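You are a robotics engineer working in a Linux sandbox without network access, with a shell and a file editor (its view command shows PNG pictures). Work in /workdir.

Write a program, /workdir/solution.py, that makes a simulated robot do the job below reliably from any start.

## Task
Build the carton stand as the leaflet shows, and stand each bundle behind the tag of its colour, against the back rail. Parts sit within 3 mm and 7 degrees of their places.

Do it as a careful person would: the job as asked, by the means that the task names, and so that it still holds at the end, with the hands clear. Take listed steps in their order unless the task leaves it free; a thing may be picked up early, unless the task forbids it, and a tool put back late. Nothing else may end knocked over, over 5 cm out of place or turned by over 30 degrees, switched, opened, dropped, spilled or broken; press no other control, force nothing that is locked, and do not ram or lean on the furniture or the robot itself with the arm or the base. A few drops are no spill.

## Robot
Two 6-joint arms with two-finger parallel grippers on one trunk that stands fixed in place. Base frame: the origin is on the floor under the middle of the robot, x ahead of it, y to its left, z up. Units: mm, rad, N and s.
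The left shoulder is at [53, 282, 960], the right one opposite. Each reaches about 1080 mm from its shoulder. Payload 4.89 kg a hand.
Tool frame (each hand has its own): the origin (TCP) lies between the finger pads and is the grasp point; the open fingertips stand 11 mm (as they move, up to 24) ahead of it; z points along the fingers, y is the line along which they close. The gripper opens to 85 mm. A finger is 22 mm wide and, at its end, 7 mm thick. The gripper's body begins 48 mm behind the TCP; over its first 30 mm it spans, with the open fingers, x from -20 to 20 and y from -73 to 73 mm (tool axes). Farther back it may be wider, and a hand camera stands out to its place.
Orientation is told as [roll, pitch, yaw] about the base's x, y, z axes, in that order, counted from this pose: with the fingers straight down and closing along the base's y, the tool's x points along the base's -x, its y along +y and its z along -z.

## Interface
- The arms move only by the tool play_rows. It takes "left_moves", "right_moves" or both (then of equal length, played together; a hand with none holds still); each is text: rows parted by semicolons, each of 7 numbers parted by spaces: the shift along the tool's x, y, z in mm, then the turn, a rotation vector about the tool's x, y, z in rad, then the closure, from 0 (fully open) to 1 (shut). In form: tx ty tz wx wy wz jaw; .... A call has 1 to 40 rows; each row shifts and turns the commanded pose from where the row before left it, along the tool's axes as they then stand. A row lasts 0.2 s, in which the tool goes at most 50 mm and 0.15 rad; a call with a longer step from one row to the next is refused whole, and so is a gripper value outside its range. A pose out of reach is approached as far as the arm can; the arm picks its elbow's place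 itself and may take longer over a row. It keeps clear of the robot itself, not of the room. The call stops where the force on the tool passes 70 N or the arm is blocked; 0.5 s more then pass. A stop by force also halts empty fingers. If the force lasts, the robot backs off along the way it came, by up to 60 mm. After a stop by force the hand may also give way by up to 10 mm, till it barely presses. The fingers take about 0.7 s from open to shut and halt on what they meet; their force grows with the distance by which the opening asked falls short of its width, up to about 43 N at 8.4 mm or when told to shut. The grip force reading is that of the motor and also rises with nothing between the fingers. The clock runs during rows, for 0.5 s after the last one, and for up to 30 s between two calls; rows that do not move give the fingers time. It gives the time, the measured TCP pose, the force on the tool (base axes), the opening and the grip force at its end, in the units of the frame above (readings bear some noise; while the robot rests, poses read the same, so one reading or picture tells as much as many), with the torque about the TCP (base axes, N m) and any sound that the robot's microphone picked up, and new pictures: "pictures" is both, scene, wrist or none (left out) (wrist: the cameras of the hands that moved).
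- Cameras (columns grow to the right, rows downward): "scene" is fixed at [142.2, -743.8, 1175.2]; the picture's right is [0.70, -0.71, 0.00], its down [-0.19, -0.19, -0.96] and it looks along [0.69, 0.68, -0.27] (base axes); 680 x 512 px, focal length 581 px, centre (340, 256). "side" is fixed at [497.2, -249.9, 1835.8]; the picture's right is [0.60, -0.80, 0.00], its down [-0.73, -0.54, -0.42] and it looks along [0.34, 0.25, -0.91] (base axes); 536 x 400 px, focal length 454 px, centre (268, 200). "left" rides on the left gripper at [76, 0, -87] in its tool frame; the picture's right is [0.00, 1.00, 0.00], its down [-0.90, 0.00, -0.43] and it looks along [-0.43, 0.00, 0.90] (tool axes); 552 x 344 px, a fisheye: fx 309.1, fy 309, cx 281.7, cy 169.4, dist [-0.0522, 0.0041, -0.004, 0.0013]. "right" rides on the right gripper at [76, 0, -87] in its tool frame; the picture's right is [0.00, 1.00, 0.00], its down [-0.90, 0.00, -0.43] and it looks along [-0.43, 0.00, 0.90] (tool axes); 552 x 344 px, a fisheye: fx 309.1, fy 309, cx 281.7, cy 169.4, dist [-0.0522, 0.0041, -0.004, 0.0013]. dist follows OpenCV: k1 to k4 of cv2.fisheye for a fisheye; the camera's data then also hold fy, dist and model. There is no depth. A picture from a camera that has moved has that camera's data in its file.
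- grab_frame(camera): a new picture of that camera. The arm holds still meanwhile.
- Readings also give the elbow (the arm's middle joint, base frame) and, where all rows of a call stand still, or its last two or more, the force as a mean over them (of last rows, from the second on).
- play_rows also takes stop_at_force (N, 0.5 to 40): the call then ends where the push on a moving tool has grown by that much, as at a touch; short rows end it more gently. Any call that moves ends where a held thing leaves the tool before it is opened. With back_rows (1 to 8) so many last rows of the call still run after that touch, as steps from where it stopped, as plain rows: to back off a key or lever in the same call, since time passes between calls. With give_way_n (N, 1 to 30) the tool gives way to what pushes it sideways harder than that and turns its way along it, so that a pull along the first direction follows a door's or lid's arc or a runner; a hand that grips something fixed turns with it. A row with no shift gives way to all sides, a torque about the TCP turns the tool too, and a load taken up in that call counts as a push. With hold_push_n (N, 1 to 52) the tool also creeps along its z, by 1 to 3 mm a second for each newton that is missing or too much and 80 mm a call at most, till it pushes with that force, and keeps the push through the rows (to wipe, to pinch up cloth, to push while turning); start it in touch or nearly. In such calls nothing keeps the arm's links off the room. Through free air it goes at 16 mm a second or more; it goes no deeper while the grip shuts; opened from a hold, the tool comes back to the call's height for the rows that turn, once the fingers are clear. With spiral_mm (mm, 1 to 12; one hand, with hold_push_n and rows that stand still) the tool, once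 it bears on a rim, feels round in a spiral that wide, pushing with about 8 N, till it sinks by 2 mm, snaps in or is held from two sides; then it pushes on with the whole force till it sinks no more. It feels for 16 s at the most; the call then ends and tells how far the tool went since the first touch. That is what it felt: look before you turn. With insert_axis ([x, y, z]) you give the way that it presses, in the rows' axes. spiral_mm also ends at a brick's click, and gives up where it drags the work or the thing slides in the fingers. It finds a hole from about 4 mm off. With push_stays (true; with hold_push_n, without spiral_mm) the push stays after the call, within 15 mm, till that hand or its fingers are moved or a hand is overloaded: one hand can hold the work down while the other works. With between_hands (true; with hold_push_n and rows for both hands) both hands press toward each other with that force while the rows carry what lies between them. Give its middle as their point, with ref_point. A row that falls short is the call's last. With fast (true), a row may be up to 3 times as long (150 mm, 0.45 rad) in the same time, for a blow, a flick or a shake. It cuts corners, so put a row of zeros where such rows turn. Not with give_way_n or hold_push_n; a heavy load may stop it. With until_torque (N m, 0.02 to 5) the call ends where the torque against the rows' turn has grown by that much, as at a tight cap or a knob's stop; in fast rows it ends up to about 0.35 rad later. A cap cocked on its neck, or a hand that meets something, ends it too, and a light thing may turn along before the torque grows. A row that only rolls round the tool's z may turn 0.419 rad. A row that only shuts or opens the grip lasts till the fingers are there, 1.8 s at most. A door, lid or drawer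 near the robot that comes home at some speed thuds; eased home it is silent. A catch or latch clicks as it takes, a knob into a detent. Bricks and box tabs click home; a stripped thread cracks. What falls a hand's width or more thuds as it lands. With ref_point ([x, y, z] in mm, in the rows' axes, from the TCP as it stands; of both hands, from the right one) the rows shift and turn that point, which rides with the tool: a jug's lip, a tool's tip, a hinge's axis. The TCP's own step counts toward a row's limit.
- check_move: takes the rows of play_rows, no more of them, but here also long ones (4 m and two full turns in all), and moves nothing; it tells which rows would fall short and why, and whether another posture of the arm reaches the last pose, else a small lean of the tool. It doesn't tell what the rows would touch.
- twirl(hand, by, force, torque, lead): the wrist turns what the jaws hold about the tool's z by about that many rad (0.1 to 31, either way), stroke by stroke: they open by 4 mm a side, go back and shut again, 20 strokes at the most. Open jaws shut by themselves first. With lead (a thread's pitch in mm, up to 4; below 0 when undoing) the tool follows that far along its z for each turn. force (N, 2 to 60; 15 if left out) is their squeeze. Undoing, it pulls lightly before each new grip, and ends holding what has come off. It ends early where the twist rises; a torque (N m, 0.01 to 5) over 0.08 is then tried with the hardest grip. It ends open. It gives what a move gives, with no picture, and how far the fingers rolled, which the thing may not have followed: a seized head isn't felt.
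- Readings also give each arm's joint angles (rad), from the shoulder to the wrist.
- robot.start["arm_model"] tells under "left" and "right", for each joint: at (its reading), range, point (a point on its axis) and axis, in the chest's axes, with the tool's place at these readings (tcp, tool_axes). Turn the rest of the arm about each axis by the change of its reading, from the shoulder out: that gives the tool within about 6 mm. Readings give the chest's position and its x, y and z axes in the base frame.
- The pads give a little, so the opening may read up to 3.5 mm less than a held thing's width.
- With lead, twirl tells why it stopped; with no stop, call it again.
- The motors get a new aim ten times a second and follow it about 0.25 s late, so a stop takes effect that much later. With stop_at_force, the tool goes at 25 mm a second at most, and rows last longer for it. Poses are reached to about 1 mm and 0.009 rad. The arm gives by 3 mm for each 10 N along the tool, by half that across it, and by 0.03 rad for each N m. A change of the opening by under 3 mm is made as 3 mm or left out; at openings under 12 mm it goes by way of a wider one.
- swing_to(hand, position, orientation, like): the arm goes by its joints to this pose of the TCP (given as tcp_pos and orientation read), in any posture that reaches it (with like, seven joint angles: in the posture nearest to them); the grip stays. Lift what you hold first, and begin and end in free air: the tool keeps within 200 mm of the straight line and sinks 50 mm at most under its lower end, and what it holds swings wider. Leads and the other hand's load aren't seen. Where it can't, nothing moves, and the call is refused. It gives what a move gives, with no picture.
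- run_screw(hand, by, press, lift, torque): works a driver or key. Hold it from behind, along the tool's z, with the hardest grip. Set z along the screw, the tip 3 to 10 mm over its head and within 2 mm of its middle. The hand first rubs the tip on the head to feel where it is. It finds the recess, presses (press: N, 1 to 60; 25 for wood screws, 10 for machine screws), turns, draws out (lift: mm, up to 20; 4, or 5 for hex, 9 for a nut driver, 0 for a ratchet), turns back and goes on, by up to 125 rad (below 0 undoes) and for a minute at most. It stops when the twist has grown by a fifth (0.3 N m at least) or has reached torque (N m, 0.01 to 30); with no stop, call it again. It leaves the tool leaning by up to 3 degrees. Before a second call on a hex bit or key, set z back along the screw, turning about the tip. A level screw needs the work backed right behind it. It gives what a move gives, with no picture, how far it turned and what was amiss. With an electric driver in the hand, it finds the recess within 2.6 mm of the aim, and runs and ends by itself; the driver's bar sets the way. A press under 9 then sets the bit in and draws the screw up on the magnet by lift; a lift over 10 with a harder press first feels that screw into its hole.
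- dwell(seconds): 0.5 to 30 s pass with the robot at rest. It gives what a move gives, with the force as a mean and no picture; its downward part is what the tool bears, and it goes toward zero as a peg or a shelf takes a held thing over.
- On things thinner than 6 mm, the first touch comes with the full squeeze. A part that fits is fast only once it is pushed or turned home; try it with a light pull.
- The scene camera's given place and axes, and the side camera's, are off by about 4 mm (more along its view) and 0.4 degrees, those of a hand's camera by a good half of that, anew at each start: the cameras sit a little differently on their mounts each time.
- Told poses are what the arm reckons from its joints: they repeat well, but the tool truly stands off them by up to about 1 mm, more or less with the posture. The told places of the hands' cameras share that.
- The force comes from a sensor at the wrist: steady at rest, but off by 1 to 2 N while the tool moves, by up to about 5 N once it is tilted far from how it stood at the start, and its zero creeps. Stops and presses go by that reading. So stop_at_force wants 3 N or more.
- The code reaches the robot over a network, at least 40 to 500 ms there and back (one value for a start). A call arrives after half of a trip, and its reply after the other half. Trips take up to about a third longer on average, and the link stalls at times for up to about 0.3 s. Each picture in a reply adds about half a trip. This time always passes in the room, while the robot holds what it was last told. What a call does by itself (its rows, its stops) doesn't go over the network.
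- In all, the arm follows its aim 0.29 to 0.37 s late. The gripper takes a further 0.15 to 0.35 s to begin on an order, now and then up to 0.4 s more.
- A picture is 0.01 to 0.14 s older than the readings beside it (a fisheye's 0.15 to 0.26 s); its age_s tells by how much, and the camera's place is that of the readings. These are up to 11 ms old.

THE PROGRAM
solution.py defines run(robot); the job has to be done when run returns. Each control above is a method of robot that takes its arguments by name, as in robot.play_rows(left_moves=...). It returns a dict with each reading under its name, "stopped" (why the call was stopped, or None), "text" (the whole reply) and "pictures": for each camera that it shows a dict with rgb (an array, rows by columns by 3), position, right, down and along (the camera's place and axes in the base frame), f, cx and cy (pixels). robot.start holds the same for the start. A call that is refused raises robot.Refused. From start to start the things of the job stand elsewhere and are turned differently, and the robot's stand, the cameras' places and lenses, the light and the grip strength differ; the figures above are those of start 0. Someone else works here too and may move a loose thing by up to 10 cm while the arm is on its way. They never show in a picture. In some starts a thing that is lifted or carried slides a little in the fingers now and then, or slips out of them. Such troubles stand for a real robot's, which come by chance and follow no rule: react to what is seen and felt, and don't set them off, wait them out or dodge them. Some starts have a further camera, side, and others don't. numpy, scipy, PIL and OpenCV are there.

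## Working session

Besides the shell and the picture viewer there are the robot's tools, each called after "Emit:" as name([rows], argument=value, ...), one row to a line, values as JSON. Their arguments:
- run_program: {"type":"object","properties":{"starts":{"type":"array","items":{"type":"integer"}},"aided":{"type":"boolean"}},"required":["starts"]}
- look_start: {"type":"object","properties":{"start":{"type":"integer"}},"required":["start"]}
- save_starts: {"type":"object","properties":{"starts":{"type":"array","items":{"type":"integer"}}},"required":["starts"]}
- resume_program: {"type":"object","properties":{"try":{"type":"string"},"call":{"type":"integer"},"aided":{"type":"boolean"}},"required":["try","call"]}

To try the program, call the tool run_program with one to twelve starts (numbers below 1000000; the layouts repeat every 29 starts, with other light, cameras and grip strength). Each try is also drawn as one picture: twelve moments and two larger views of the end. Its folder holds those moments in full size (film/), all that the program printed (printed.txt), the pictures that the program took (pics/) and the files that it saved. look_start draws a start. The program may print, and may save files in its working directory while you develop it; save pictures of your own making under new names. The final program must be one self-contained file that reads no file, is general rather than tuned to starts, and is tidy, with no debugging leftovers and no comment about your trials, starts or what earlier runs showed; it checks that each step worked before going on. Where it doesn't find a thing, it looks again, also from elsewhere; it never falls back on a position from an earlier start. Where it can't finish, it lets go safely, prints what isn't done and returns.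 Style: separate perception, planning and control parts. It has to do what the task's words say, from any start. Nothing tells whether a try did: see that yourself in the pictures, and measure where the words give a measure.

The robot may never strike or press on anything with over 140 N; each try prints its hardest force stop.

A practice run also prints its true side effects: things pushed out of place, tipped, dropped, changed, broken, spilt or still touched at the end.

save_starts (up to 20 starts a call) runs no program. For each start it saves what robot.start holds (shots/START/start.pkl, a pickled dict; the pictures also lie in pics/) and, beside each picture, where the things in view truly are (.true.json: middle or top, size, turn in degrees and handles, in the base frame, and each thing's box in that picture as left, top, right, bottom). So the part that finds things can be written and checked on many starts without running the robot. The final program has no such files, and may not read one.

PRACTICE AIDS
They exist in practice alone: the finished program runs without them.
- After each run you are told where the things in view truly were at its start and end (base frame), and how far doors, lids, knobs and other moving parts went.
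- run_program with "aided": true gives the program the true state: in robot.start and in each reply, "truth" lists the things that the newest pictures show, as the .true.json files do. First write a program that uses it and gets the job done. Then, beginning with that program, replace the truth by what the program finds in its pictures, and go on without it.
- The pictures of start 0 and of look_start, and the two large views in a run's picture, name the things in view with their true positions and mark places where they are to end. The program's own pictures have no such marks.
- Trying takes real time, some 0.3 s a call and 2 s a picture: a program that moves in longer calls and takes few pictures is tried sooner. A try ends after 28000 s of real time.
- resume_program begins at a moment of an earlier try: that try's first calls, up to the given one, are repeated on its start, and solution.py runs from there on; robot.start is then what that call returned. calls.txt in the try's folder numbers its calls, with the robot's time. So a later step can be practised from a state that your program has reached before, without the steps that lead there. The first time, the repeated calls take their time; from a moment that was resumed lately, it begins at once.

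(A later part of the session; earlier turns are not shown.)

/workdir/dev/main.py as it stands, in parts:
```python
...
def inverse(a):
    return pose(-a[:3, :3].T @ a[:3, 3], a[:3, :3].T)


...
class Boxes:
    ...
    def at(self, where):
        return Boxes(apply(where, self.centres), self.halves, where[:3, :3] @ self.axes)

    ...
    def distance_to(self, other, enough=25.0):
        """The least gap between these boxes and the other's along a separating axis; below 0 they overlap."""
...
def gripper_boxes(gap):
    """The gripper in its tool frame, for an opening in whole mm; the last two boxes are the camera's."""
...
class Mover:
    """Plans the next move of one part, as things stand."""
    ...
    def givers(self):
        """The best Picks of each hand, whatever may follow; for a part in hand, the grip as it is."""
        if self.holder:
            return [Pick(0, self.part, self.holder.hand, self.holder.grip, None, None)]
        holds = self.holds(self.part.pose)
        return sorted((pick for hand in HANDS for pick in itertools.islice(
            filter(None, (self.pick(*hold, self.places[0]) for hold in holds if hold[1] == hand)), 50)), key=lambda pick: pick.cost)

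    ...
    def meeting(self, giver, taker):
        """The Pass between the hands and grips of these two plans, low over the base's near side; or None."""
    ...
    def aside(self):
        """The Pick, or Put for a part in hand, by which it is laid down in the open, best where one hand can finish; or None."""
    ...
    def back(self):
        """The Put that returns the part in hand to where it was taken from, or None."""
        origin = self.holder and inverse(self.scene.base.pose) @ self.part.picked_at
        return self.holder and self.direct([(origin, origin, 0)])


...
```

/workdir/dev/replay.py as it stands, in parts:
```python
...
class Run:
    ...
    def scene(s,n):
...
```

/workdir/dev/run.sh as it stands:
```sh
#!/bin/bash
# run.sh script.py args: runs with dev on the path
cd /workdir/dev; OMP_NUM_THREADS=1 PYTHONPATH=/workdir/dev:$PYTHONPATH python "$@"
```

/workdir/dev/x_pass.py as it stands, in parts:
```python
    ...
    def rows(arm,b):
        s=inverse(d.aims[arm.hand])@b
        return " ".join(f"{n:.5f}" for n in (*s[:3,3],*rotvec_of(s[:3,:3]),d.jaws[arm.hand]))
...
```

Emit:
run_program(starts=[250,251,252,253,254,255])

```text
start 250: the program ran to its end; ended at 1170 s after 449 calls; force stops 0; side effects: none; picture: runs/053_start250/film.png
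truly, at the start (base frame, mm): stand base middle [842.0, -181.0, 778.0], turned -91.0 degrees; wire hoop middle [868.0, 178.0, 805.0], turned -91.0 degrees; wire hoop middle [867.0, 133.0, 805.0], turned -91.0 degrees; wire hoop middle [867.0, 88.0, 805.0], turned -91.0 degrees; wire hoop middle [866.0, 43.0, 805.0], turned -91.0 degrees; wire hoop middle [865.0, -2.0, 805.0], turned -91.0 degrees; back rail middle [677.0, -178.0, 772.0], turned -91.0 degrees; green size tag middle [736.0, 58.0, 787.0], turned -91.0 degrees; green-banded bundle middle [827.0, -422.0, 808.0], turned -91.0 degrees; blue size tag middle [738.0, 186.0, 787.0], turned -91.0 degrees; blue-banded bundle middle [825.0, -554.0, 813.0], turned -91.0 degrees; orange size tag middle [735.0, -6.0, 787.0], turned -91.0 degrees; orange-banded bundle middle [829.0, -356.0, 819.0], turned -91.0 degrees; red size tag middle [737.0, 122.0, 787.0], turned -91.0 degrees; red-banded bundle middle [826.0, -488.0, 826.0], turned -91.0 degrees; tag holder middle [737.0, 90.0, 767.0], turned -91.0 degrees
truly, at the end (base frame, mm): stand base middle [842.0, -181.0, 778.0], turned -91.0 degrees; wire hoop middle [868.0, -76.0, 803.0], turned -91.0 degrees; wire hoop middle [868.0, -130.0, 803.0], turned -91.0 degrees; wire hoop middle [867.0, -182.0, 803.0], turned -91.0 degrees; wire hoop middle [866.0, -234.0, 803.0], turned 89.0 degrees; wire hoop middle [866.0, -287.0, 803.0], turned -91.0 degrees; back rail middle [955.0, -183.0, 794.0], turned -91.0 degrees; green size tag middle [737.0, -102.0, 785.0], turned -91.0 degrees; green-banded bundle middle [884.0, -104.0, 830.0], turned -91.0 degrees; blue size tag middle [737.0, -154.0, 785.0], turned -91.0 degrees; blue-banded bundle middle [874.0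, -156.0, 835.0], turned -91.0 degrees; orange size tag middle [736.0, -205.0, 785.0], turned -91.0 degrees; orange-banded bundle middle [863.0, -207.0, 841.0], turned -91.0 degrees; red size tag middle [735.0, -258.0, 785.0], turned -91.0 degrees; red-banded bundle middle [852.0, -260.0, 848.0], turned -91.0 degrees
[ 43] DROP hoop 4 at [865.  -0. 798.] gap 0.0
Looking again: the hoop 4 slipped out of the right hand.
[ 65] FOUND hoop 4 [866.  -1. 806.] up [0. 0. 1.]
[ 92] DROP hoop 2 at [867.  36. 821.] gap 0.0
Looking again: the hoop 2 slipped out of the right hand.
[113] FOUND hoop 2 [866. -57. 786.] up [ 0.   -0.82 -0.58]
[113] PICK hoop 2        left  cost  9.7 site [-45.   0.  20.] w 6 tilt  5 roll   68 str 790 room 6.0 open 24 at [821. -74. 812.] cpu 3.9
[120] PASS hoop 2        right cost  8.9 site [ 0.  0. 83.] w 6 tilt 60 roll   30 str 547 room 9.2 open 24 at [ 776. -134.  896.] cpu 1.5
[150] DROP hoop 1 at [866.  80. 821.] gap 0.0
Looking again: the hoop 1 slipped out of the right hand.
[171] FOUND hoop 1 [869.  33. 792.] up [-0.01 -1.   -0.01]
[171] PICK hoop 1        right cost 25.2 site [45.  0. 56.] w 6 skim tilt 51 roll  -75 str 686 room 3.3 open 24 at [823.  11. 814.] cpu 0.5
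[177] PUT  hoop 1        right cost  3.9 site [45.  0. 56.] w 6 skim tilt 40 roll  -63 str 771 room 9.2 open 24 lean 0 cpu 0.0
[197] DROP hoop 5 at [868. 134. 821.] gap 0.0
Looking again: the hoop 5 slipped out of the left hand.
[218] FOUND hoop 5 [868. 133. 806.] up [0.01 0.03 1.  ]
[243] DROP hoop 3 at [869. 179. 794.] gap 0.0
Looking again: the hoop 3 slipped out of the left hand.
[265] FOUND hoop 3 [869. 179. 806.] up [0. 0. 1.]
The stand is built, and each bundle stands behind its tag against the back rail.
[449] END cpu 87 clock 1169

start 251: the program ran to its end; ended at 403 s after 113 calls; force stops 0; side effects: none; picture: runs/053_start251/film.png
truly, at the start (base frame, mm): stand base middle [835.0, -20.0, 778.0], turned -90.0 degrees; wire hoop middle [855.0, 340.0, 805.0], turned -90.0 degrees; wire hoop middle [855.0, 295.0, 805.0], turned -90.0 degrees; wire hoop middle [855.0, 250.0, 805.0], turned -90.0 degrees; wire hoop middle [855.0, 205.0, 805.0], turned -90.0 degrees; wire hoop middle [855.0, 160.0, 805.0], turned -90.0 degrees; back rail middle [670.0, -20.0, 772.0], turned -90.0 degrees; green size tag middle [725.0, 217.0, 787.0], turned -90.0 degrees; green-banded bundle middle [825.0, -261.0, 808.0], turned -90.0 degrees; blue size tag middle [725.0, 345.0, 787.0], turned -90.0 degrees; blue-banded bundle middle [818.0, -412.0, 813.0], turned -68.0 degrees; orange size tag middle [725.0, 153.0, 787.0], turned -90.0 degrees; orange-banded bundle middle [825.0, -195.0, 819.0], turned -90.0 degrees; red size tag middle [725.0, 281.0, 787.0], turned -90.0 degrees; red-banded bundle middle [825.0, -327.0, 826.0], turned -90.0 degrees; tag holder middle [725.0, 249.0, 767.0], turned -90.0 degrees
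truly, at the end (base frame, mm): stand base middle [835.0, -20.0, 778.0], turned -90.0 degrees; wire hoop middle [855.0, 340.0, 805.0], turned -90.0 degrees; wire hoop middle [855.0, 295.0, 805.0], turned -90.0 degrees; wire hoop middle [855.0, 250.0, 805.0], turned -90.0 degrees; wire hoop middle [855.0, 205.0, 805.0], turned -90.0 degrees; wire hoop middle [786.0, -17.0, 783.0], turned -161.0 degrees; back rail middle [670.0, -20.0, 772.0], turned -90.0 degrees; green size tag middle [725.0, 217.0, 787.0], turned -90.0 degrees; green-banded bundle middle [825.0, -278.0, 811.0], turned -90.0 degrees; blue size tag middle [725.0, 345.0, 787.0], turned -90.0 degrees; blue-banded bundle middle [818.0, -412.0, 813.0], turned -68.0 degrees; orange size tag middle [725.0, 153.0, 787.0], turned -90.0 degrees; orange-banded bundle middle [825.0, -232.0, 820.0], turned -91.0 degrees; red size tag middle [725.0, 281.0, 787.0], turned -90.0 degrees; red-banded bundle middle [825.0, -327.0, 826.0], turned -90.0 degrees; tag holder middle [725.0, 249.0, 767.0], turned -90.0 degrees
[ 43] DROP hoop 4 at [ 860. -124.  821.] gap 0.0
Looking again: the hoop 4 slipped out of the left hand.
[ 65] FOUND hoop 4 [ 851. -156.  779.] up [-0.   -0.91 -0.42]
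[ 65] PICK hoop 4        right cost 14.6 site [-45.   0.  56.] w 6 skim tilt  5 roll   96 str 758 room 4.8 open 24 at [ 896. -175.  799.] cpu 26.0
[ 71] PASS hoop 4        left  cost  7.4 site [ 0.  0. 83.] w 6 tilt 54 roll   15 str 742 room 9.2 open 24 at [812.  26. 897.] cpu 1.3
[ 76] NONE cpu 16.0
Looking again: no hand gets the hoop 4 to its place.
[ 84] NONE cpu 16.5
Looking again: no hand gets the hoop 4 to its place.
[ 90] NONE cpu 17.5
Looking again: no hand gets the hoop 4 to its place.
[ 96] NONE cpu 17.8
Looking again: no hand gets the hoop 4 to its place.
[102] NONE cpu 18.0
Looking again: no hand gets the hoop 4 to its place.
[108] NONE cpu 17.4
Looking again: no hand gets the hoop 4 to its place.
Not done: hoop 1, hoop 2, hoop 3, hoop 4, hoop 5, back rail, green tag, blue tag, orange tag, red tag, green bundle, blue bundle, orange bundle, red bundle.
[113] END cpu 172 clock 403

start 252: the program ran to its end; ended at 1314 s after 505 calls; force stops 0; side effects: none; picture: runs/053_start252/film.png
truly, at the start (base frame, mm): stand base middle [785.0, -180.0, 778.0], turned -90.0 degrees; wire hoop middle [802.0, 180.0, 805.0], turned -90.0 degrees; wire hoop middle [803.0, 135.0, 805.0], turned -90.0 degrees; wire hoop middle [803.0, 90.0, 805.0], turned -90.0 degrees; wire hoop middle [803.0, 45.0, 805.0], turned -90.0 degrees; wire hoop middle [804.0, 0.0, 805.0], turned -90.0 degrees; back rail middle [620.0, -181.0, 772.0], turned -90.0 degrees; green size tag middle [673.0, 56.0, 787.0], turned -90.0 degrees; green-banded bundle middle [777.0, -421.0, 808.0], turned -90.0 degrees; blue size tag middle [672.0, 184.0, 787.0], turned -90.0 degrees; blue-banded bundle middle [778.0, -553.0, 813.0], turned -90.0 degrees; orange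 size tag middle [674.0, -8.0, 787.0], turned -90.0 degrees; orange-banded bundle middle [776.0, -355.0, 819.0], turned -90.0 degrees; red size tag middle [673.0, 120.0, 787.0], turned -90.0 degrees; red-banded bundle middle [777.0, -487.0, 826.0], turned -90.0 degrees; tag holder middle [673.0, 88.0, 767.0], turned -90.0 degrees
truly, at the end (base frame, mm): stand base middle [785.0, -180.0, 778.0], turned -90.0 degrees; wire hoop middle [809.0, -77.0, 803.0], turned -89.0 degrees; wire hoop middle [810.0, -128.0, 803.0], turned -90.0 degrees; wire hoop middle [810.0, -179.0, 803.0], turned -90.0 degrees; wire hoop middle [811.0, -234.0, 803.0], turned -90.0 degrees; wire hoop middle [810.0, -284.0, 803.0], turned -90.0 degrees; back rail middle [898.0, -179.0, 794.0], turned -90.0 degrees; green size tag middle [678.0, -104.0, 785.0], turned -90.0 degrees; green-banded bundle middle [826.0, -100.0, 830.0], turned -90.0 degrees; blue size tag middle [679.0, -155.0, 785.0], turned -89.0 degrees; blue-banded bundle middle [815.0, -155.0, 835.0], turned -90.0 degrees; orange size tag middle [679.0, -208.0, 785.0], turned -90.0 degrees; orange-banded bundle middle [806.0, -207.0, 841.0], turned -90.0 degrees; red size tag middle [680.0, -259.0, 785.0], turned -89.0 degrees; red-banded bundle middle [797.0, -259.0, 848.0], turned -89.0 degrees
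ing again: the hoop 5 slipped out of the right hand.
[ 67] FOUND hoop 5 [ 808. -305.  814.] up [0.04 0.54 0.84]
[ 67] PICK hoop 5        right cost 12.5 site [-45.   0.  40.] w 6 tilt 18 roll  -83 str 616 room 9.2 open 24 at [ 763. -298.  822.] cpu 0.9
[ 74] PUT  hoop 5        right cost  4.8 site [-45.   0.  40.] w 6 tilt 50 roll  -68 str 673 room 4.5 open 24 lean 0 cpu 0.0
[ 90]    LOST in play right 10 from [803.6  44.9 857.1] at [803.6  44.9 891.3] gap 0.0 stopped in row 8 (right hand): the held thing left the tool; the comma
Looking again: the hoop 4 slipped out of the right hand.
[111] FOUND hoop 4 [804.  46. 805.] up [-0. -0.  1.]
[120] DROP hoop 4 at [804.  46. 817.] gap 0.0
Looking again: the hoop 4 slipped out of the right hand.
[141] FOUND hoop 4 [803.  45. 804.] up [0.   0.04 1.  ]
[168] DROP hoop 3 at [ 810. -180.  820.] gap 0.0
Looking again: the hoop 3 slipped out of the right hand.
[189] FOUND hoop 3 [ 798. -192.  783.] up [-0.  1.  0.]
[189] PICK hoop 3        right cost 33.0 site [-45.   0.  40.] w 6 skim tilt 30 roll  -72 str 559 room -0.4 open 11 at [ 753. -183.  808.] cpu 0.3
[195] PUT  hoop 3        right cost  6.1 site [-45.   0.  40.] w 6 skim tilt 60 roll  -48 str 757 room 5.0 open 24 lean 0 cpu 0.0
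[214] DROP hoop 1 at [807. -39. 820.] gap 0.0
Looking again: the hoop 1 slipped out of the right hand.
[235] FOUND hoop 1 [816. -64. 783.] up [-0.  1.  0.]
[235] PICK hoop 1        right cost 27.2 site [-45.   0.  56.] w 6 skim tilt 40 roll  -83 str 617 room 1.7 open 24 at [770. -84. 807.] cpu 0.4
[241] PUT  hoop 1        right cost  4.4 site [-45.   0.  56.] w 6 skim tilt 50 roll  -53 str 768 room 9.2 open 24 lean 0 cpu 0.0
[261] DROP hoop 2 at [806.  39. 820.] gap 0.0
Looking again: the hoop 2 slipped out of the left hand.
[282] FOUND hoop 2 [824.  15. 790.] up [ 0.01  1.   -0.01]
[282] PICK hoop 2        left  cost 12.9 site [-45.   0.  56.] w 6 skim tilt  0 roll   49 str 741 room 3.1 open 24 at [786. -12. 813.] cpu 4.2
[289] PASS hoop 2        right cost  7.1 site [ 0.  0. 83.] w 6 tilt 45 roll  155 str 666 room 8.6 open 24 at [ 754. -123.  905.] cpu 1.1
[383]    LOST in play right 8 from [672.6 121.7 816.5] at [672.5 121.8 846.5] gap 0.0 stopped in row 8 (right hand): the held thing left the tool; the comma
Looking again: the red tag slipped out of the right hand.
[404] FOUND red tag [676. 121. 788.] up [ 0.04 -0.02  1.  ]
The stand is built, and each bundle stands behind its tag against the back rail.
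[505] END cpu 104 clock 1313

start 253: the program ran to its end; ended at 1143 s after 517 calls; force stops 0; side effects: none; picture: runs/053_start253/film.png
truly, at the start (base frame, mm): stand base middle [801.0, -80.0, 778.0], turned -89.0 degrees; wire hoop middle [816.0, 280.0, 805.0], turned -89.0 degrees; wire hoop middle [816.0, 235.0, 805.0], turned -89.0 degrees; wire hoop middle [817.0, 190.0, 805.0], turned -89.0 degrees; wire hoop middle [818.0, 145.0, 805.0], turned -89.0 degrees; wire hoop middle [818.0, 101.0, 805.0], turned -89.0 degrees; back rail middle [633.0, -5.0, 772.0], turned 88.0 degrees; green size tag middle [688.0, 155.0, 787.0], turned -89.0 degrees; green-banded bundle middle [795.0, -321.0, 808.0], turned -89.0 degrees; blue size tag middle [686.0, 283.0, 787.0], turned -89.0 degrees; blue-banded bundle middle [797.0, -453.0, 813.0], turned -89.0 degrees; orange size tag middle [689.0, 91.0, 787.0], turned -89.0 degrees; orange-banded bundle middle [794.0, -255.0, 819.0], turned -89.0 degrees; red size tag middle [687.0, 219.0, 787.0], turned -89.0 degrees; red-banded bundle middle [796.0, -387.0, 826.0], turned -89.0 degrees; tag holder middle [687.0, 187.0, 767.0], turned -89.0 degrees
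truly, at the end (base frame, mm): stand base middle [801.0, -80.0, 778.0], turned -89.0 degrees; wire hoop middle [825.0, 22.0, 803.0], turned -89.0 degrees; wire hoop middle [826.0, -27.0, 803.0], turned -89.0 degrees; wire hoop middle [827.0, -79.0, 803.0], turned -89.0 degrees; wire hoop middle [827.0, -132.0, 803.0], turned 91.0 degrees; wire hoop middle [828.0, -184.0, 803.0], turned -89.0 degrees; back rail middle [914.0, -78.0, 794.0], turned 91.0 degrees; green size tag middle [694.0, -3.0, 785.0], turned -89.0 degrees; green-banded bundle middle [841.0, -1.0, 830.0], turned -89.0 degrees; blue size tag middle [695.0, -56.0, 785.0], turned -89.0 degrees; blue-banded bundle middle [831.0, -53.0, 835.0], turned -89.0 degrees; orange size tag middle [696.0, -107.0, 785.0], turned -89.0 degrees; orange-banded bundle middle [822.0, -105.0, 841.0], turned -89.0 degrees; red size tag middle [696.0, -160.0, 785.0], turned -89.0 degrees; red-banded bundle middle [813.0, -158.0, 848.0], turned -89.0 degrees; tag holder middle [687.0, 187.0, 767.0], turned -89.0 degrees
[ 42] DROP hoop 5 at [819. 100. 793.] gap 0.0
Looking again: the hoop 5 slipped out of the right hand.
[ 64] FOUND hoop 5 [820. 100. 805.] up [ 0. -0.  1.]
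[ 90] DROP hoop 4 at [818. 144. 797.] gap 0.0
Looking again: the hoop 4 slipped out of the right hand.
[111] FOUND hoop 4 [818. 144. 805.] up [ 0. -0.  1.]
[119]    LOST in play right 21 from [813.7 144.4 897.3] at [ 822.4 -132.2  895. ] gap 0.0 stopped in row 21 (right hand): the held thing left the tool; the comm
Looking again: the hoop 4 slipped out of the right hand.
[140] FOUND hoop 4 [840. -87. 783.] up [-0.  1. -0.]
[140] PICK hoop 4        left  cost 28.2 site [-45.   0.  56.] w 6 skim tilt 30 roll   70 str 791 room 1.7 open 24 at [885. -66. 808.] cpu 0.8
[146] PUT  hoop 4        left  cost  6.9 site [-45.   0.  56.] w 6 skim tilt 60 roll -118 str 686 room 9.2 open 24 lean 0 cpu 0.0
[163] DROP hoop 3 at [818. 191. 793.] gap 0.0
Looking again: the hoop 3 slipped out of the left hand.
[184] FOUND hoop 3 [818. 190. 805.] up [ 0. -0.  1.]
[210] DROP hoop 1 at [824.  31. 820.] gap 0.0
Looking again: the hoop 1 slipped out of the left hand.
[232] FOUND hoop 1 [830.  -6. 783.] up [-0. -1.  0.]
[232] PICK hoop 1        left  cost 16.2 site [45.  0. 56.] w 6 skim tilt  0 roll   66 str 743 room 1.7 open 24 at [785. -20. 806.] cpu 5.0
[239] PASS hoop 1        right cost  6.4 site [ 0.  0. 83.] w 6 tilt 45 roll  -19 str 689 room 8.8 open 24 at [770. -74. 905.] cpu 1.0
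[244] PASS hoop 1        right cost  6.2 site [ 0.  0. 83.] w 6 tilt 43 roll   -2 str 690 room 9.2 open 24 at [770. -74. 905.] cpu 2.1
[274] DROP hoop 2 at [825.  24. 803.] gap 0.0
Looking again: the hoop 2 slipped out of the left hand.
[384]    LOST in play right 19 from [ 794.6 -256.   899.1] at [ 794.6 -256.   964.7] gap 29.6 stopped in row 4 (right hand): the held thing left the tool; the comma
Looking again: the orange bundle slipped out of the right hand.
[404] FOUND orange bundle [ 795. -255.  819.] up [ 0. -0.  1.]
The stand is built, and each bundle stands behind its tag against the back rail.
[517] END cpu 129 clock 1143

start 254: the program ran to its end; ended at 1558 s after 659 calls; force stops 0; side effects: none; picture: runs/053_start254/film.png
truly, at the start (base frame, mm): stand base middle [901.0, -136.0, 778.0], turned -89.0 degrees; wire hoop middle [913.0, 224.0, 805.0], turned -89.0 degrees; wire hoop middle [914.0, 179.0, 805.0], turned -89.0 degrees; wire hoop middle [915.0, 134.0, 805.0], turned -89.0 degrees; wire hoop middle [916.0, 89.0, 805.0], turned -89.0 degrees; wire hoop middle [917.0, 44.0, 805.0], turned -89.0 degrees; back rail middle [736.0, -140.0, 772.0], turned -89.0 degrees; green size tag middle [786.0, 99.0, 787.0], turned -89.0 degrees; green-banded bundle middle [896.0, -377.0, 808.0], turned -89.0 degrees; blue size tag middle [783.0, 227.0, 787.0], turned -89.0 degrees; blue-banded bundle middle [899.0, -509.0, 813.0], turned -89.0 degrees; orange size tag middle [787.0, 35.0, 787.0], turned -89.0 degrees; orange-banded bundle middle [894.0, -311.0, 819.0], turned -89.0 degrees; red size tag middle [785.0, 163.0, 787.0], turned -89.0 degrees; red-banded bundle middle [897.0, -443.0, 826.0], turned -89.0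 degrees; tag holder middle [785.0, 131.0, 767.0], turned -89.0 degrees
truly, at the end (base frame, mm): stand base middle [901.0, -136.0, 778.0], turned -89.0 degrees; wire hoop middle [1071.0, 10.0, 775.0], turned -177.0 degrees; wire hoop middle [924.0, -32.0, 803.0], turned -89.0 degrees; wire hoop middle [926.0, -136.0, 803.0], turned -89.0 degrees; wire hoop middle [926.0, -185.0, 803.0], turned -89.0 degrees; wire hoop middle [928.0, -239.0, 803.0], turned -89.0 degrees; back rail middle [736.0, -140.0, 772.0], turned -89.0 degrees; green size tag middle [786.0, 99.0, 787.0], turned -89.0 degrees; green-banded bundle middle [896.0, -377.0, 808.0], turned -89.0 degrees; blue size tag middle [783.0, 227.0, 787.0], turned -89.0 degrees; blue-banded bundle middle [899.0, -509.0, 813.0], turned -89.0 degrees; orange size tag middle [787.0, 35.0, 787.0], turned -89.0 degrees; orange-banded bundle middle [894.0, -311.0, 819.0], turned -89.0 degrees; red size tag middle [785.0, 163.0, 787.0], turned -89.0 degrees; red-banded bundle middle [897.0, -443.0, 826.0], turned -89.0 degrees
[ 44] DROP hoop 5 at [921. -69. 821.] gap 0.0
Looking again: the hoop 5 slipped out of the right hand.
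[ 66] FOUND hoop 5 [ 938. -121.  783.] up [-0. -1.  0.]
[ 66] PICK hoop 5        right cost 31.4 site [45.  0. 40.] w 6 skim tilt 50 roll -100 str 746 room 1.7 open 24 at [ 894. -132.  806.] cpu 0.4
[ 72] PUT  hoop 5        right cost  5.6 site [45.  0. 40.] w 6 skim tilt 40 roll  -72 str 788 room 4.5 open 24 lean 0 cpu 0.0
[ 91] DROP hoop 4 at [916.  89. 785.] gap 0.0
Looking again: the hoop 4 slipped out of the right hand.
[112] FOUND hoop 4 [916.  89. 805.] up [-0. -0.  1.]
[138] DROP hoop 3 at [916. 134. 780.] gap 0.0
Looking again: the hoop 3 slipped out of the right hand.
[159] FOUND hoop 3 [915. 134. 805.] up [0. 0. 1.]
[186] DROP hoop 2 at [923. -25. 821.] gap 0.0
Looking again: the hoop 2 slipped out of the left hand.
[207] FOUND hoop 2 [939. -74. 783.] up [-0. -1. -0.]
[207] PICK hoop 2        right cost 16.7 site [45.  0. 56.] w 6 skim tilt  0 roll  -88 str 793 room 1.7 open 24 at [897. -95. 806.] cpu 3.5
[213] PASS hoop 2        left  cost  7.4 site [ 0.  0. 83.] w 6 tilt 46 roll  146 str 638 room 8.8 open 24 at [812. -46. 895.] cpu 1.1
[244] DROP hoop 1 at [915. 112. 881.] gap 0.0
Looking again: the hoop 1 slipped out of the left hand.
Looking again: not found: hoop 1.
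Looking again: not found: hoop 1.
Looking again: not found: hoop 1.
[481] NONE cpu 0.0
Looking again: no hand gets the hoop 1 to its place.
[541] NONE cpu 0.0
Looking again: no hand gets the hoop 1 to its place.
[601] NONE cpu 0.0
Looking again: no hand gets the hoop 1 to its place.
[657] NONE cpu 0.0
Looking again: no hand gets the hoop 1 to its place.
Not done: hoop 1, back rail, green tag, blue tag, orange tag, red tag, green bundle, blue bundle, orange bundle, red bundle.
[659] END cpu 250 clock 1558

start 255: the program ran to its end; ended at 972 s after 431 calls; force stops 0; side effects: none; picture: runs/053_start255/film.png
truly, at the start (base frame, mm): stand base middle [885.0, -20.0, 778.0], turned -90.0 degrees; wire hoop middle [905.0, 340.0, 805.0], turned -90.0 degrees; wire hoop middle [905.0, 295.0, 805.0], turned -90.0 degrees; wire hoop middle [905.0, 250.0, 805.0], turned -90.0 degrees; wire hoop middle [905.0, 205.0, 805.0], turned -90.0 degrees; wire hoop middle [905.0, 160.0, 805.0], turned -90.0 degrees; back rail middle [720.0, -20.0, 772.0], turned -90.0 degrees; green size tag middle [775.0, 217.0, 787.0], turned -90.0 degrees; green-banded bundle middle [875.0, -261.0, 808.0], turned -90.0 degrees; blue size tag middle [775.0, 345.0, 787.0], turned -90.0 degrees; blue-banded bundle middle [871.0, -410.0, 813.0], turned 118.0 degrees; orange size tag middle [775.0, 153.0, 787.0], turned -90.0 degrees; orange-banded bundle middle [875.0, -195.0, 819.0], turned -90.0 degrees; red size tag middle [775.0, 281.0, 787.0], turned -90.0 degrees; red-banded bundle middle [875.0, -327.0, 826.0], turned -90.0 degrees; tag holder middle [775.0, 249.0, 767.0], turned -90.0 degrees
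truly, at the end (base frame, mm): stand base middle [885.0, -20.0, 778.0], turned -90.0 degrees; wire hoop middle [911.0, 84.0, 803.0], turned 90.0 degrees; wire hoop middle [910.0, 31.0, 803.0], turned -90.0 degrees; wire hoop middle [910.0, -19.0, 803.0], turned -90.0 degrees; wire hoop middle [910.0, -72.0, 803.0], turned -90.0 degrees; wire hoop middle [910.0, -123.0, 803.0], turned -90.0 degrees; back rail middle [998.0, -20.0, 794.0], turned -90.0 degrees; green size tag middle [780.0, 57.0, 785.0], turned -90.0 degrees; green-banded bundle middle [926.0, 59.0, 830.0], turned -90.0 degrees; blue size tag middle [780.0, 5.0, 785.0], turned -90.0 degrees; blue-banded bundle middle [915.0, 6.0, 835.0], turned 90.0 degrees; orange size tag middle [779.0, -47.0, 785.0], turned -90.0 degrees; orange-banded bundle middle [905.0, -46.0, 841.0], turned -90.0 degrees; red size tag middle [779.0, -99.0, 785.0], turned -90.0 degrees; red-banded bundle middle [896.0, -99.0, 848.0], turned -90.0 degrees
truly, parts that move: flat sock carton first long base flap turns from 90 (shut) to 0 (open) degrees: 0 at the start, 0 to 0 on the way, 0 at the end
[ 43] DROP hoop 5 at [ 906. -124.  821.] gap 0.0
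Looking again: the hoop 5 slipped out of the left hand.
[ 72] DROP hoop 4 at [905. 205. 798.] gap 0.0
Looking again: the hoop 4 slipped out of the left hand.
[ 93] FOUND hoop 4 [905. 205. 806.] up [-0.  0.  1.]
[118] DROP hoop 1 at [904. 250. 794.] gap 0.0
Looking again: the hoop 1 slipped out of the left hand.
[140] FOUND hoop 1 [904. 250. 806.] up [ 0. -0.  1.]
[166] DROP hoop 2 at [905. 266. 821.] gap 0.0
Looking again: the hoop 2 slipped out of the left hand.
[188] FOUND hoop 2 [909. 217. 791.] up [-0. -1. -0.]
[188] PICK hoop 2        left  cost 24.2 site [45.  0. 56.] w 6 skim tilt 40 roll   70 str 782 room 3.1 open 24 at [864. 196. 815.] cpu 0.4
[195] PUT  hoop 2        left  cost  4.5 site [45.  0. 56.] w 6 skim tilt 50 roll   85 str 714 room 9.2 open 24 lean 0 cpu 0.0
[214] DROP hoop 3 at [905. 311. 821.] gap 0.0
Looking again: the hoop 3 slipped out of the left hand.
[236] FOUND hoop 3 [921. 283. 791.] up [0. 1. 0.]
[236] PICK hoop 3        left  cost 12.4 site [-45.   0.  56.] w 6 skim tilt  0 roll   75 str 730 room 3.7 open 24 at [880. 261. 815.] cpu 2.8
[243] PASS hoop 3        right cost  7.6 site [ 0.  0. 83.] w 6 tilt 50 roll  154 str 685 room 8.8 open 24 at [819. -53. 893.] cpu 1.0
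The stand is built, and each bundle stands behind its tag against the back rail.
[431] END cpu 87 clock 972
```

```bash
cd /workdir; diff -r src old/src_053 && echo same; grep -n -E "^\[ *(6[5-9]|7[0-7]) " runs/053_start251/log.txt | grep -v PART | cut -c1-230 | tail -32
```

```text
same
85:[ 65   155s]    fit bundle orange [47, 63, 55, 59] sup 0.99 n 526 moved [-3.72  0.24  0.79 -0.52 -0.99 -1.88] to [ 823.4  -262.06  874.15]
86:[ 65   155s]    fit bundle green [57, 63, 59, 55] sup 0.96 n 176 moved [-0.17 -9.22 -4.4  -6.84 -0.91  1.3 ] to [ 824.22 -261.21  765.66]
87:[ 65   155s]    fit hoop dark [59, 47, 65, 61] sup 0.91 n 319 moved [-0.72 -2.12  1.68  2.95 -1.38  0.33] to [ 850.86 -117.15  797.27]
88:[ 65   155s]    fit bundle red [55, 53, 63, 59] sup 0.99 n 324 moved [-1.21  0.46  0.59  0.21 -0.14 -0.13] to [ 825.08 -327.87  759.45]
104:[ 65   155s] FOUND hoop 4 [ 851. -156.  779.] up [-0.   -0.91 -0.42]
105:[ 65   155s] PICK hoop 4        right cost 14.6 site [-45.   0.  56.] w 6 skim tilt  5 roll   96 str 758 room 4.8 open 24 at [ 896. -175.  799.] cpu 26.0
106:[ 66   193s]    play right 33  at [ 896.7 -179.   848.7] err [ 0.66 -0.15  0.05 -0.03 -0.    0.06] F [0.4 0.2 0.1] gap 85.1 0.1  
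107:[ 67   195s]    play right 3  at [ 896.8 -179.1  848.8] err [ 0.5  -0.19  0.13 -0.02 -0.11  0.02] F [0.  0.1 0.1] gap 24.1 0.1  
108:[ 68   195s]    fit hoop dark [68] sup 0.99 n 99 moved [-0.07  0.15  0.13 -0.03  0.05 -0.11] to [ 850.79 -116.99  797.4 ]
109:[ 69   201s]    play right 21 {'stop_at_force': 4} at [ 896.2 -173.   795.3] err [ 0.36 -0.66  0.88 -0.01 -0.17  0.15] F [-0.5 -0.3  0.6] gap 24.1 0.0  
110:[ 70   203s]    play right 3  at [ 896.2 -173.   795.3] err [ 0.36 -0.66  0.88 -0.01 -0.17  0.15] F [-0.4 -0.2  0.7] gap 5.9 32.2  
111:[ 71   206s]    play right 10 {'stop_at_force': 15} at [ 916.  -154.9  827.7] err [ 0.09 -0.42  0.49 -0.01 -0.17  0.15] F [-0.1  0.1 -0.8] gap 5.9 32.5  
112:[ 71   206s] PASS hoop 4        left  cost  7.4 site [ 0.  0. 83.] w 6 tilt 54 roll   15 str 742 room 9.2 open 24 at [812.  26. 897.] cpu 1.3
113:[ 72   214s]    play right 30  at [751.5   2.3 907.2] err [-0.15 -0.19  0.08 -0.1   0.26  0.15] F [-0.8  0.4 -1.7] gap 5.9 32.4  
114:[ 73   219s]    play left 16  at [824.4  64.5 925.9] err [-0.07  0.32 -0.34 -0.23 -0.03  0.11] F [-0.3 -0.1 -0.1] gap 0.0 27.6  
115:[ 74   221s]    play left 3  at [824.4  64.5 925.8] err [-0.04  0.19 -0.3  -0.14 -0.02 -0.05] F [-0.2 -0.2  0.1] gap 24.1 0.1  
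116:[ 76   221s]    fit base yellow [75, 76] sup 0.98 n 282 moved [-0.36 -0.19  0.   -0.06 -0.09 -0.02] to [834.93 -20.53 780.86]
117:[ 76   221s]    fit hoop dark [75, 76] sup 0.43 n 111 moved [-0.31  0.13  0.25 -0.11  0.13  0.01] to [760.08 -37.95 847.08]
118:[ 76   221s]    fit hoop dark [75, 76] sup 0.91 n 156 moved [-0.58  1.24 -1.81  4.15  4.55  3.57] to [759.81 -36.83 845.02]
119:[ 76   221s]    fit hoop dark [75, 76] sup 0.95 n 155 moved [-0.38 -4.59  5.28 -2.45 -2.6  -2.09] to [759.78 -36.97 845.17]
120:[ 76   221s]    fit hoop dark [75, 76] sup 0.96 n 155 moved [-0.69 -1.65  1.84  0.85  1.05  0.83] to [759.77 -36.98 845.11]
121:[ 76   221s]    fit base yellow [75, 76] sup 0.99 n 293 moved [-0.48 -0.23  0.07 -0.06 -0.11 -0.03] to [834.81 -20.56 780.93]
122:[ 76   221s]    fit hoop dark [75, 76] sup 0.91 n 152 moved [-0.17  0.37  0.16  0.11 -0.08 -0.12] to [759.6  -36.61 845.27]
123:[ 76   221s] NONE cpu 16.0
124:[ 76   221s] TROUBLE no hand gets the hoop 4 to its place
125:[ 77   243s]    play left 5  at [824.6  64.4 968.7] err [ 0.2  -0.1  -0.16  0.11 -0.03 -0.01] F [-0.5  0.1  0.2] gap 24.1 0.0  
```

```bash
cd /workdir/dev; cat > /tmp/t.py <<'EOF'
from replay import *
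from dry import desc
r=Run('053_start251');ks=sorted(r.snaps);print([k for k in ks if 70<k<90])
for k in (76,84):
    sc=r.scene(k);arm=sc.arms['right'];p=arm.held
    print(k,'site in tool',(arm.grip.in_hand@arm.grip.site).round(2)[:3])
    m=Mover(sc,p);print(len(m.takers),sum(t.hand=='left' for t in m.takers))
    g=m.givers[0];t0=inverse(g.grip.in_hand);rows=[]
    for t in m.takers:
        if t.hand=='right': continue
        t1=inverse(t.grip.in_hand)
        d=gripper_boxes(17).at(t0).distance_to(gripper_boxes(17).at(t1))
        rows.append((round(t0[:3,2]@t1[:3,2],2),round(d,1),tuple(t.grip.site[:3,3].round()),round(t.cost,1),m.meeting(g,t) is not None))
    print(sorted(rows,key=lambda q:-q[1])[:14])
    print('aside',m.aside() is not None,'back',m.back() is not None, 'picked_at',p.picked_at.round(2)[:3])
EOF
./run.sh /tmp/t.py 2>&1 | sed 's/np.float64//g'
```

```text
[75, 76, 80, 82, 84, 86, 88]
76 site in tool [[ 0.94 -0.    0.34  4.45]
 [-0.    1.    0.01  0.  ]
 [-0.34 -0.01  0.94 25.46]]
80 40
[((-0.32), 25.0, ((15.0), (0.0), (83.0)), (2.6), True), ((-0.34), 25.0, ((15.0), (0.0), (83.0)), (2.6), True), ((-0.29), 25.0, ((15.0), (0.0), (83.0)), (2.9), True), ((-0.34), 25.0, ((15.0), (0.0), (83.0)), (2.9), True), ((-0.34), 25.0, ((15.0), (0.0), (83.0)), (3.1), True), ((-0.26), 25.0, ((15.0), (0.0), (83.0)), (3.3), True), ((-0.27), 25.0, ((15.0), (0.0), (83.0)), (3.3), True), ((-0.32), (24.0), ((15.0), (0.0), (83.0)), (2.6), True), ((-0.32), (24.0), ((15.0), (0.0), (83.0)), (3.3), True), ((-0.3), (23.1), ((15.0), (0.0), (83.0)), (2.9), True), ((-0.29), (16.8), ((0.0), (0.0), (83.0)), (1.9), True), ((-0.26), (16.8), ((0.0), (0.0), (83.0)), (2.3), True), ((-0.29), (16.8), ((0.0), (0.0), (83.0)), (2.6), True), ((-0.22), (16.8), ((0.0), (0.0), (83.0)), (2.7), True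)]
aside True back False picked_at [[  -1.      0.      0.    850.79]
 [   0.      0.42   -0.91 -116.99]
 [  -0.     -0.91   -0.42  797.4 ]]
84 site in tool [[ 0.94 -0.05  0.34  3.28]
 [ 0.    0.99  0.13  0.27]
 [-0.34 -0.12  0.93 21.77]]
80 40
[((-0.28), 25.0, ((15.0), (0.0), (83.0)), (2.6), False), ((-0.36), 25.0, ((15.0), (0.0), (83.0)), (2.6), False), ((-0.36), 25.0, ((15.0), (0.0), (83.0)), (2.6), False), ((-0.23), 25.0, ((15.0), (0.0), (83.0)), (2.9), False), ((-0.31), 25.0, ((15.0), (0.0), (83.0)), (2.9), False), ((-0.34), 25.0, ((15.0), (0.0), (83.0)), (3.1), False), ((-0.18), 25.0, ((15.0), (0.0), (83.0)), (3.3), False), ((-0.34), 25.0, ((15.0), (0.0), (83.0)), (3.3), False), ((-0.36), 25.0, ((15.0), (0.0), (83.0)), (3.3), False), ((-0.36), (24.5), ((15.0), (0.0), (83.0)), (2.9), False), ((-0.23), (17.5), ((0.0), (0.0), (83.0)), (1.9), False), ((-0.23), (17.5), ((0.0), (0.0), (83.0)), (2.6), False), ((-0.18), (17.3), ((0.0), (0.0), (83.0)), (2.3), False), ((-0.31), (17.3), ((0.0), (0.0), (83.0)), (2.7), False)]
aside False back False picked_at [[  -1.      0.      0.    850.79]
 [   0.      0.42   -0.91 -116.99]
 [  -0.     -0.91   -0.42  797.4 ]]
```

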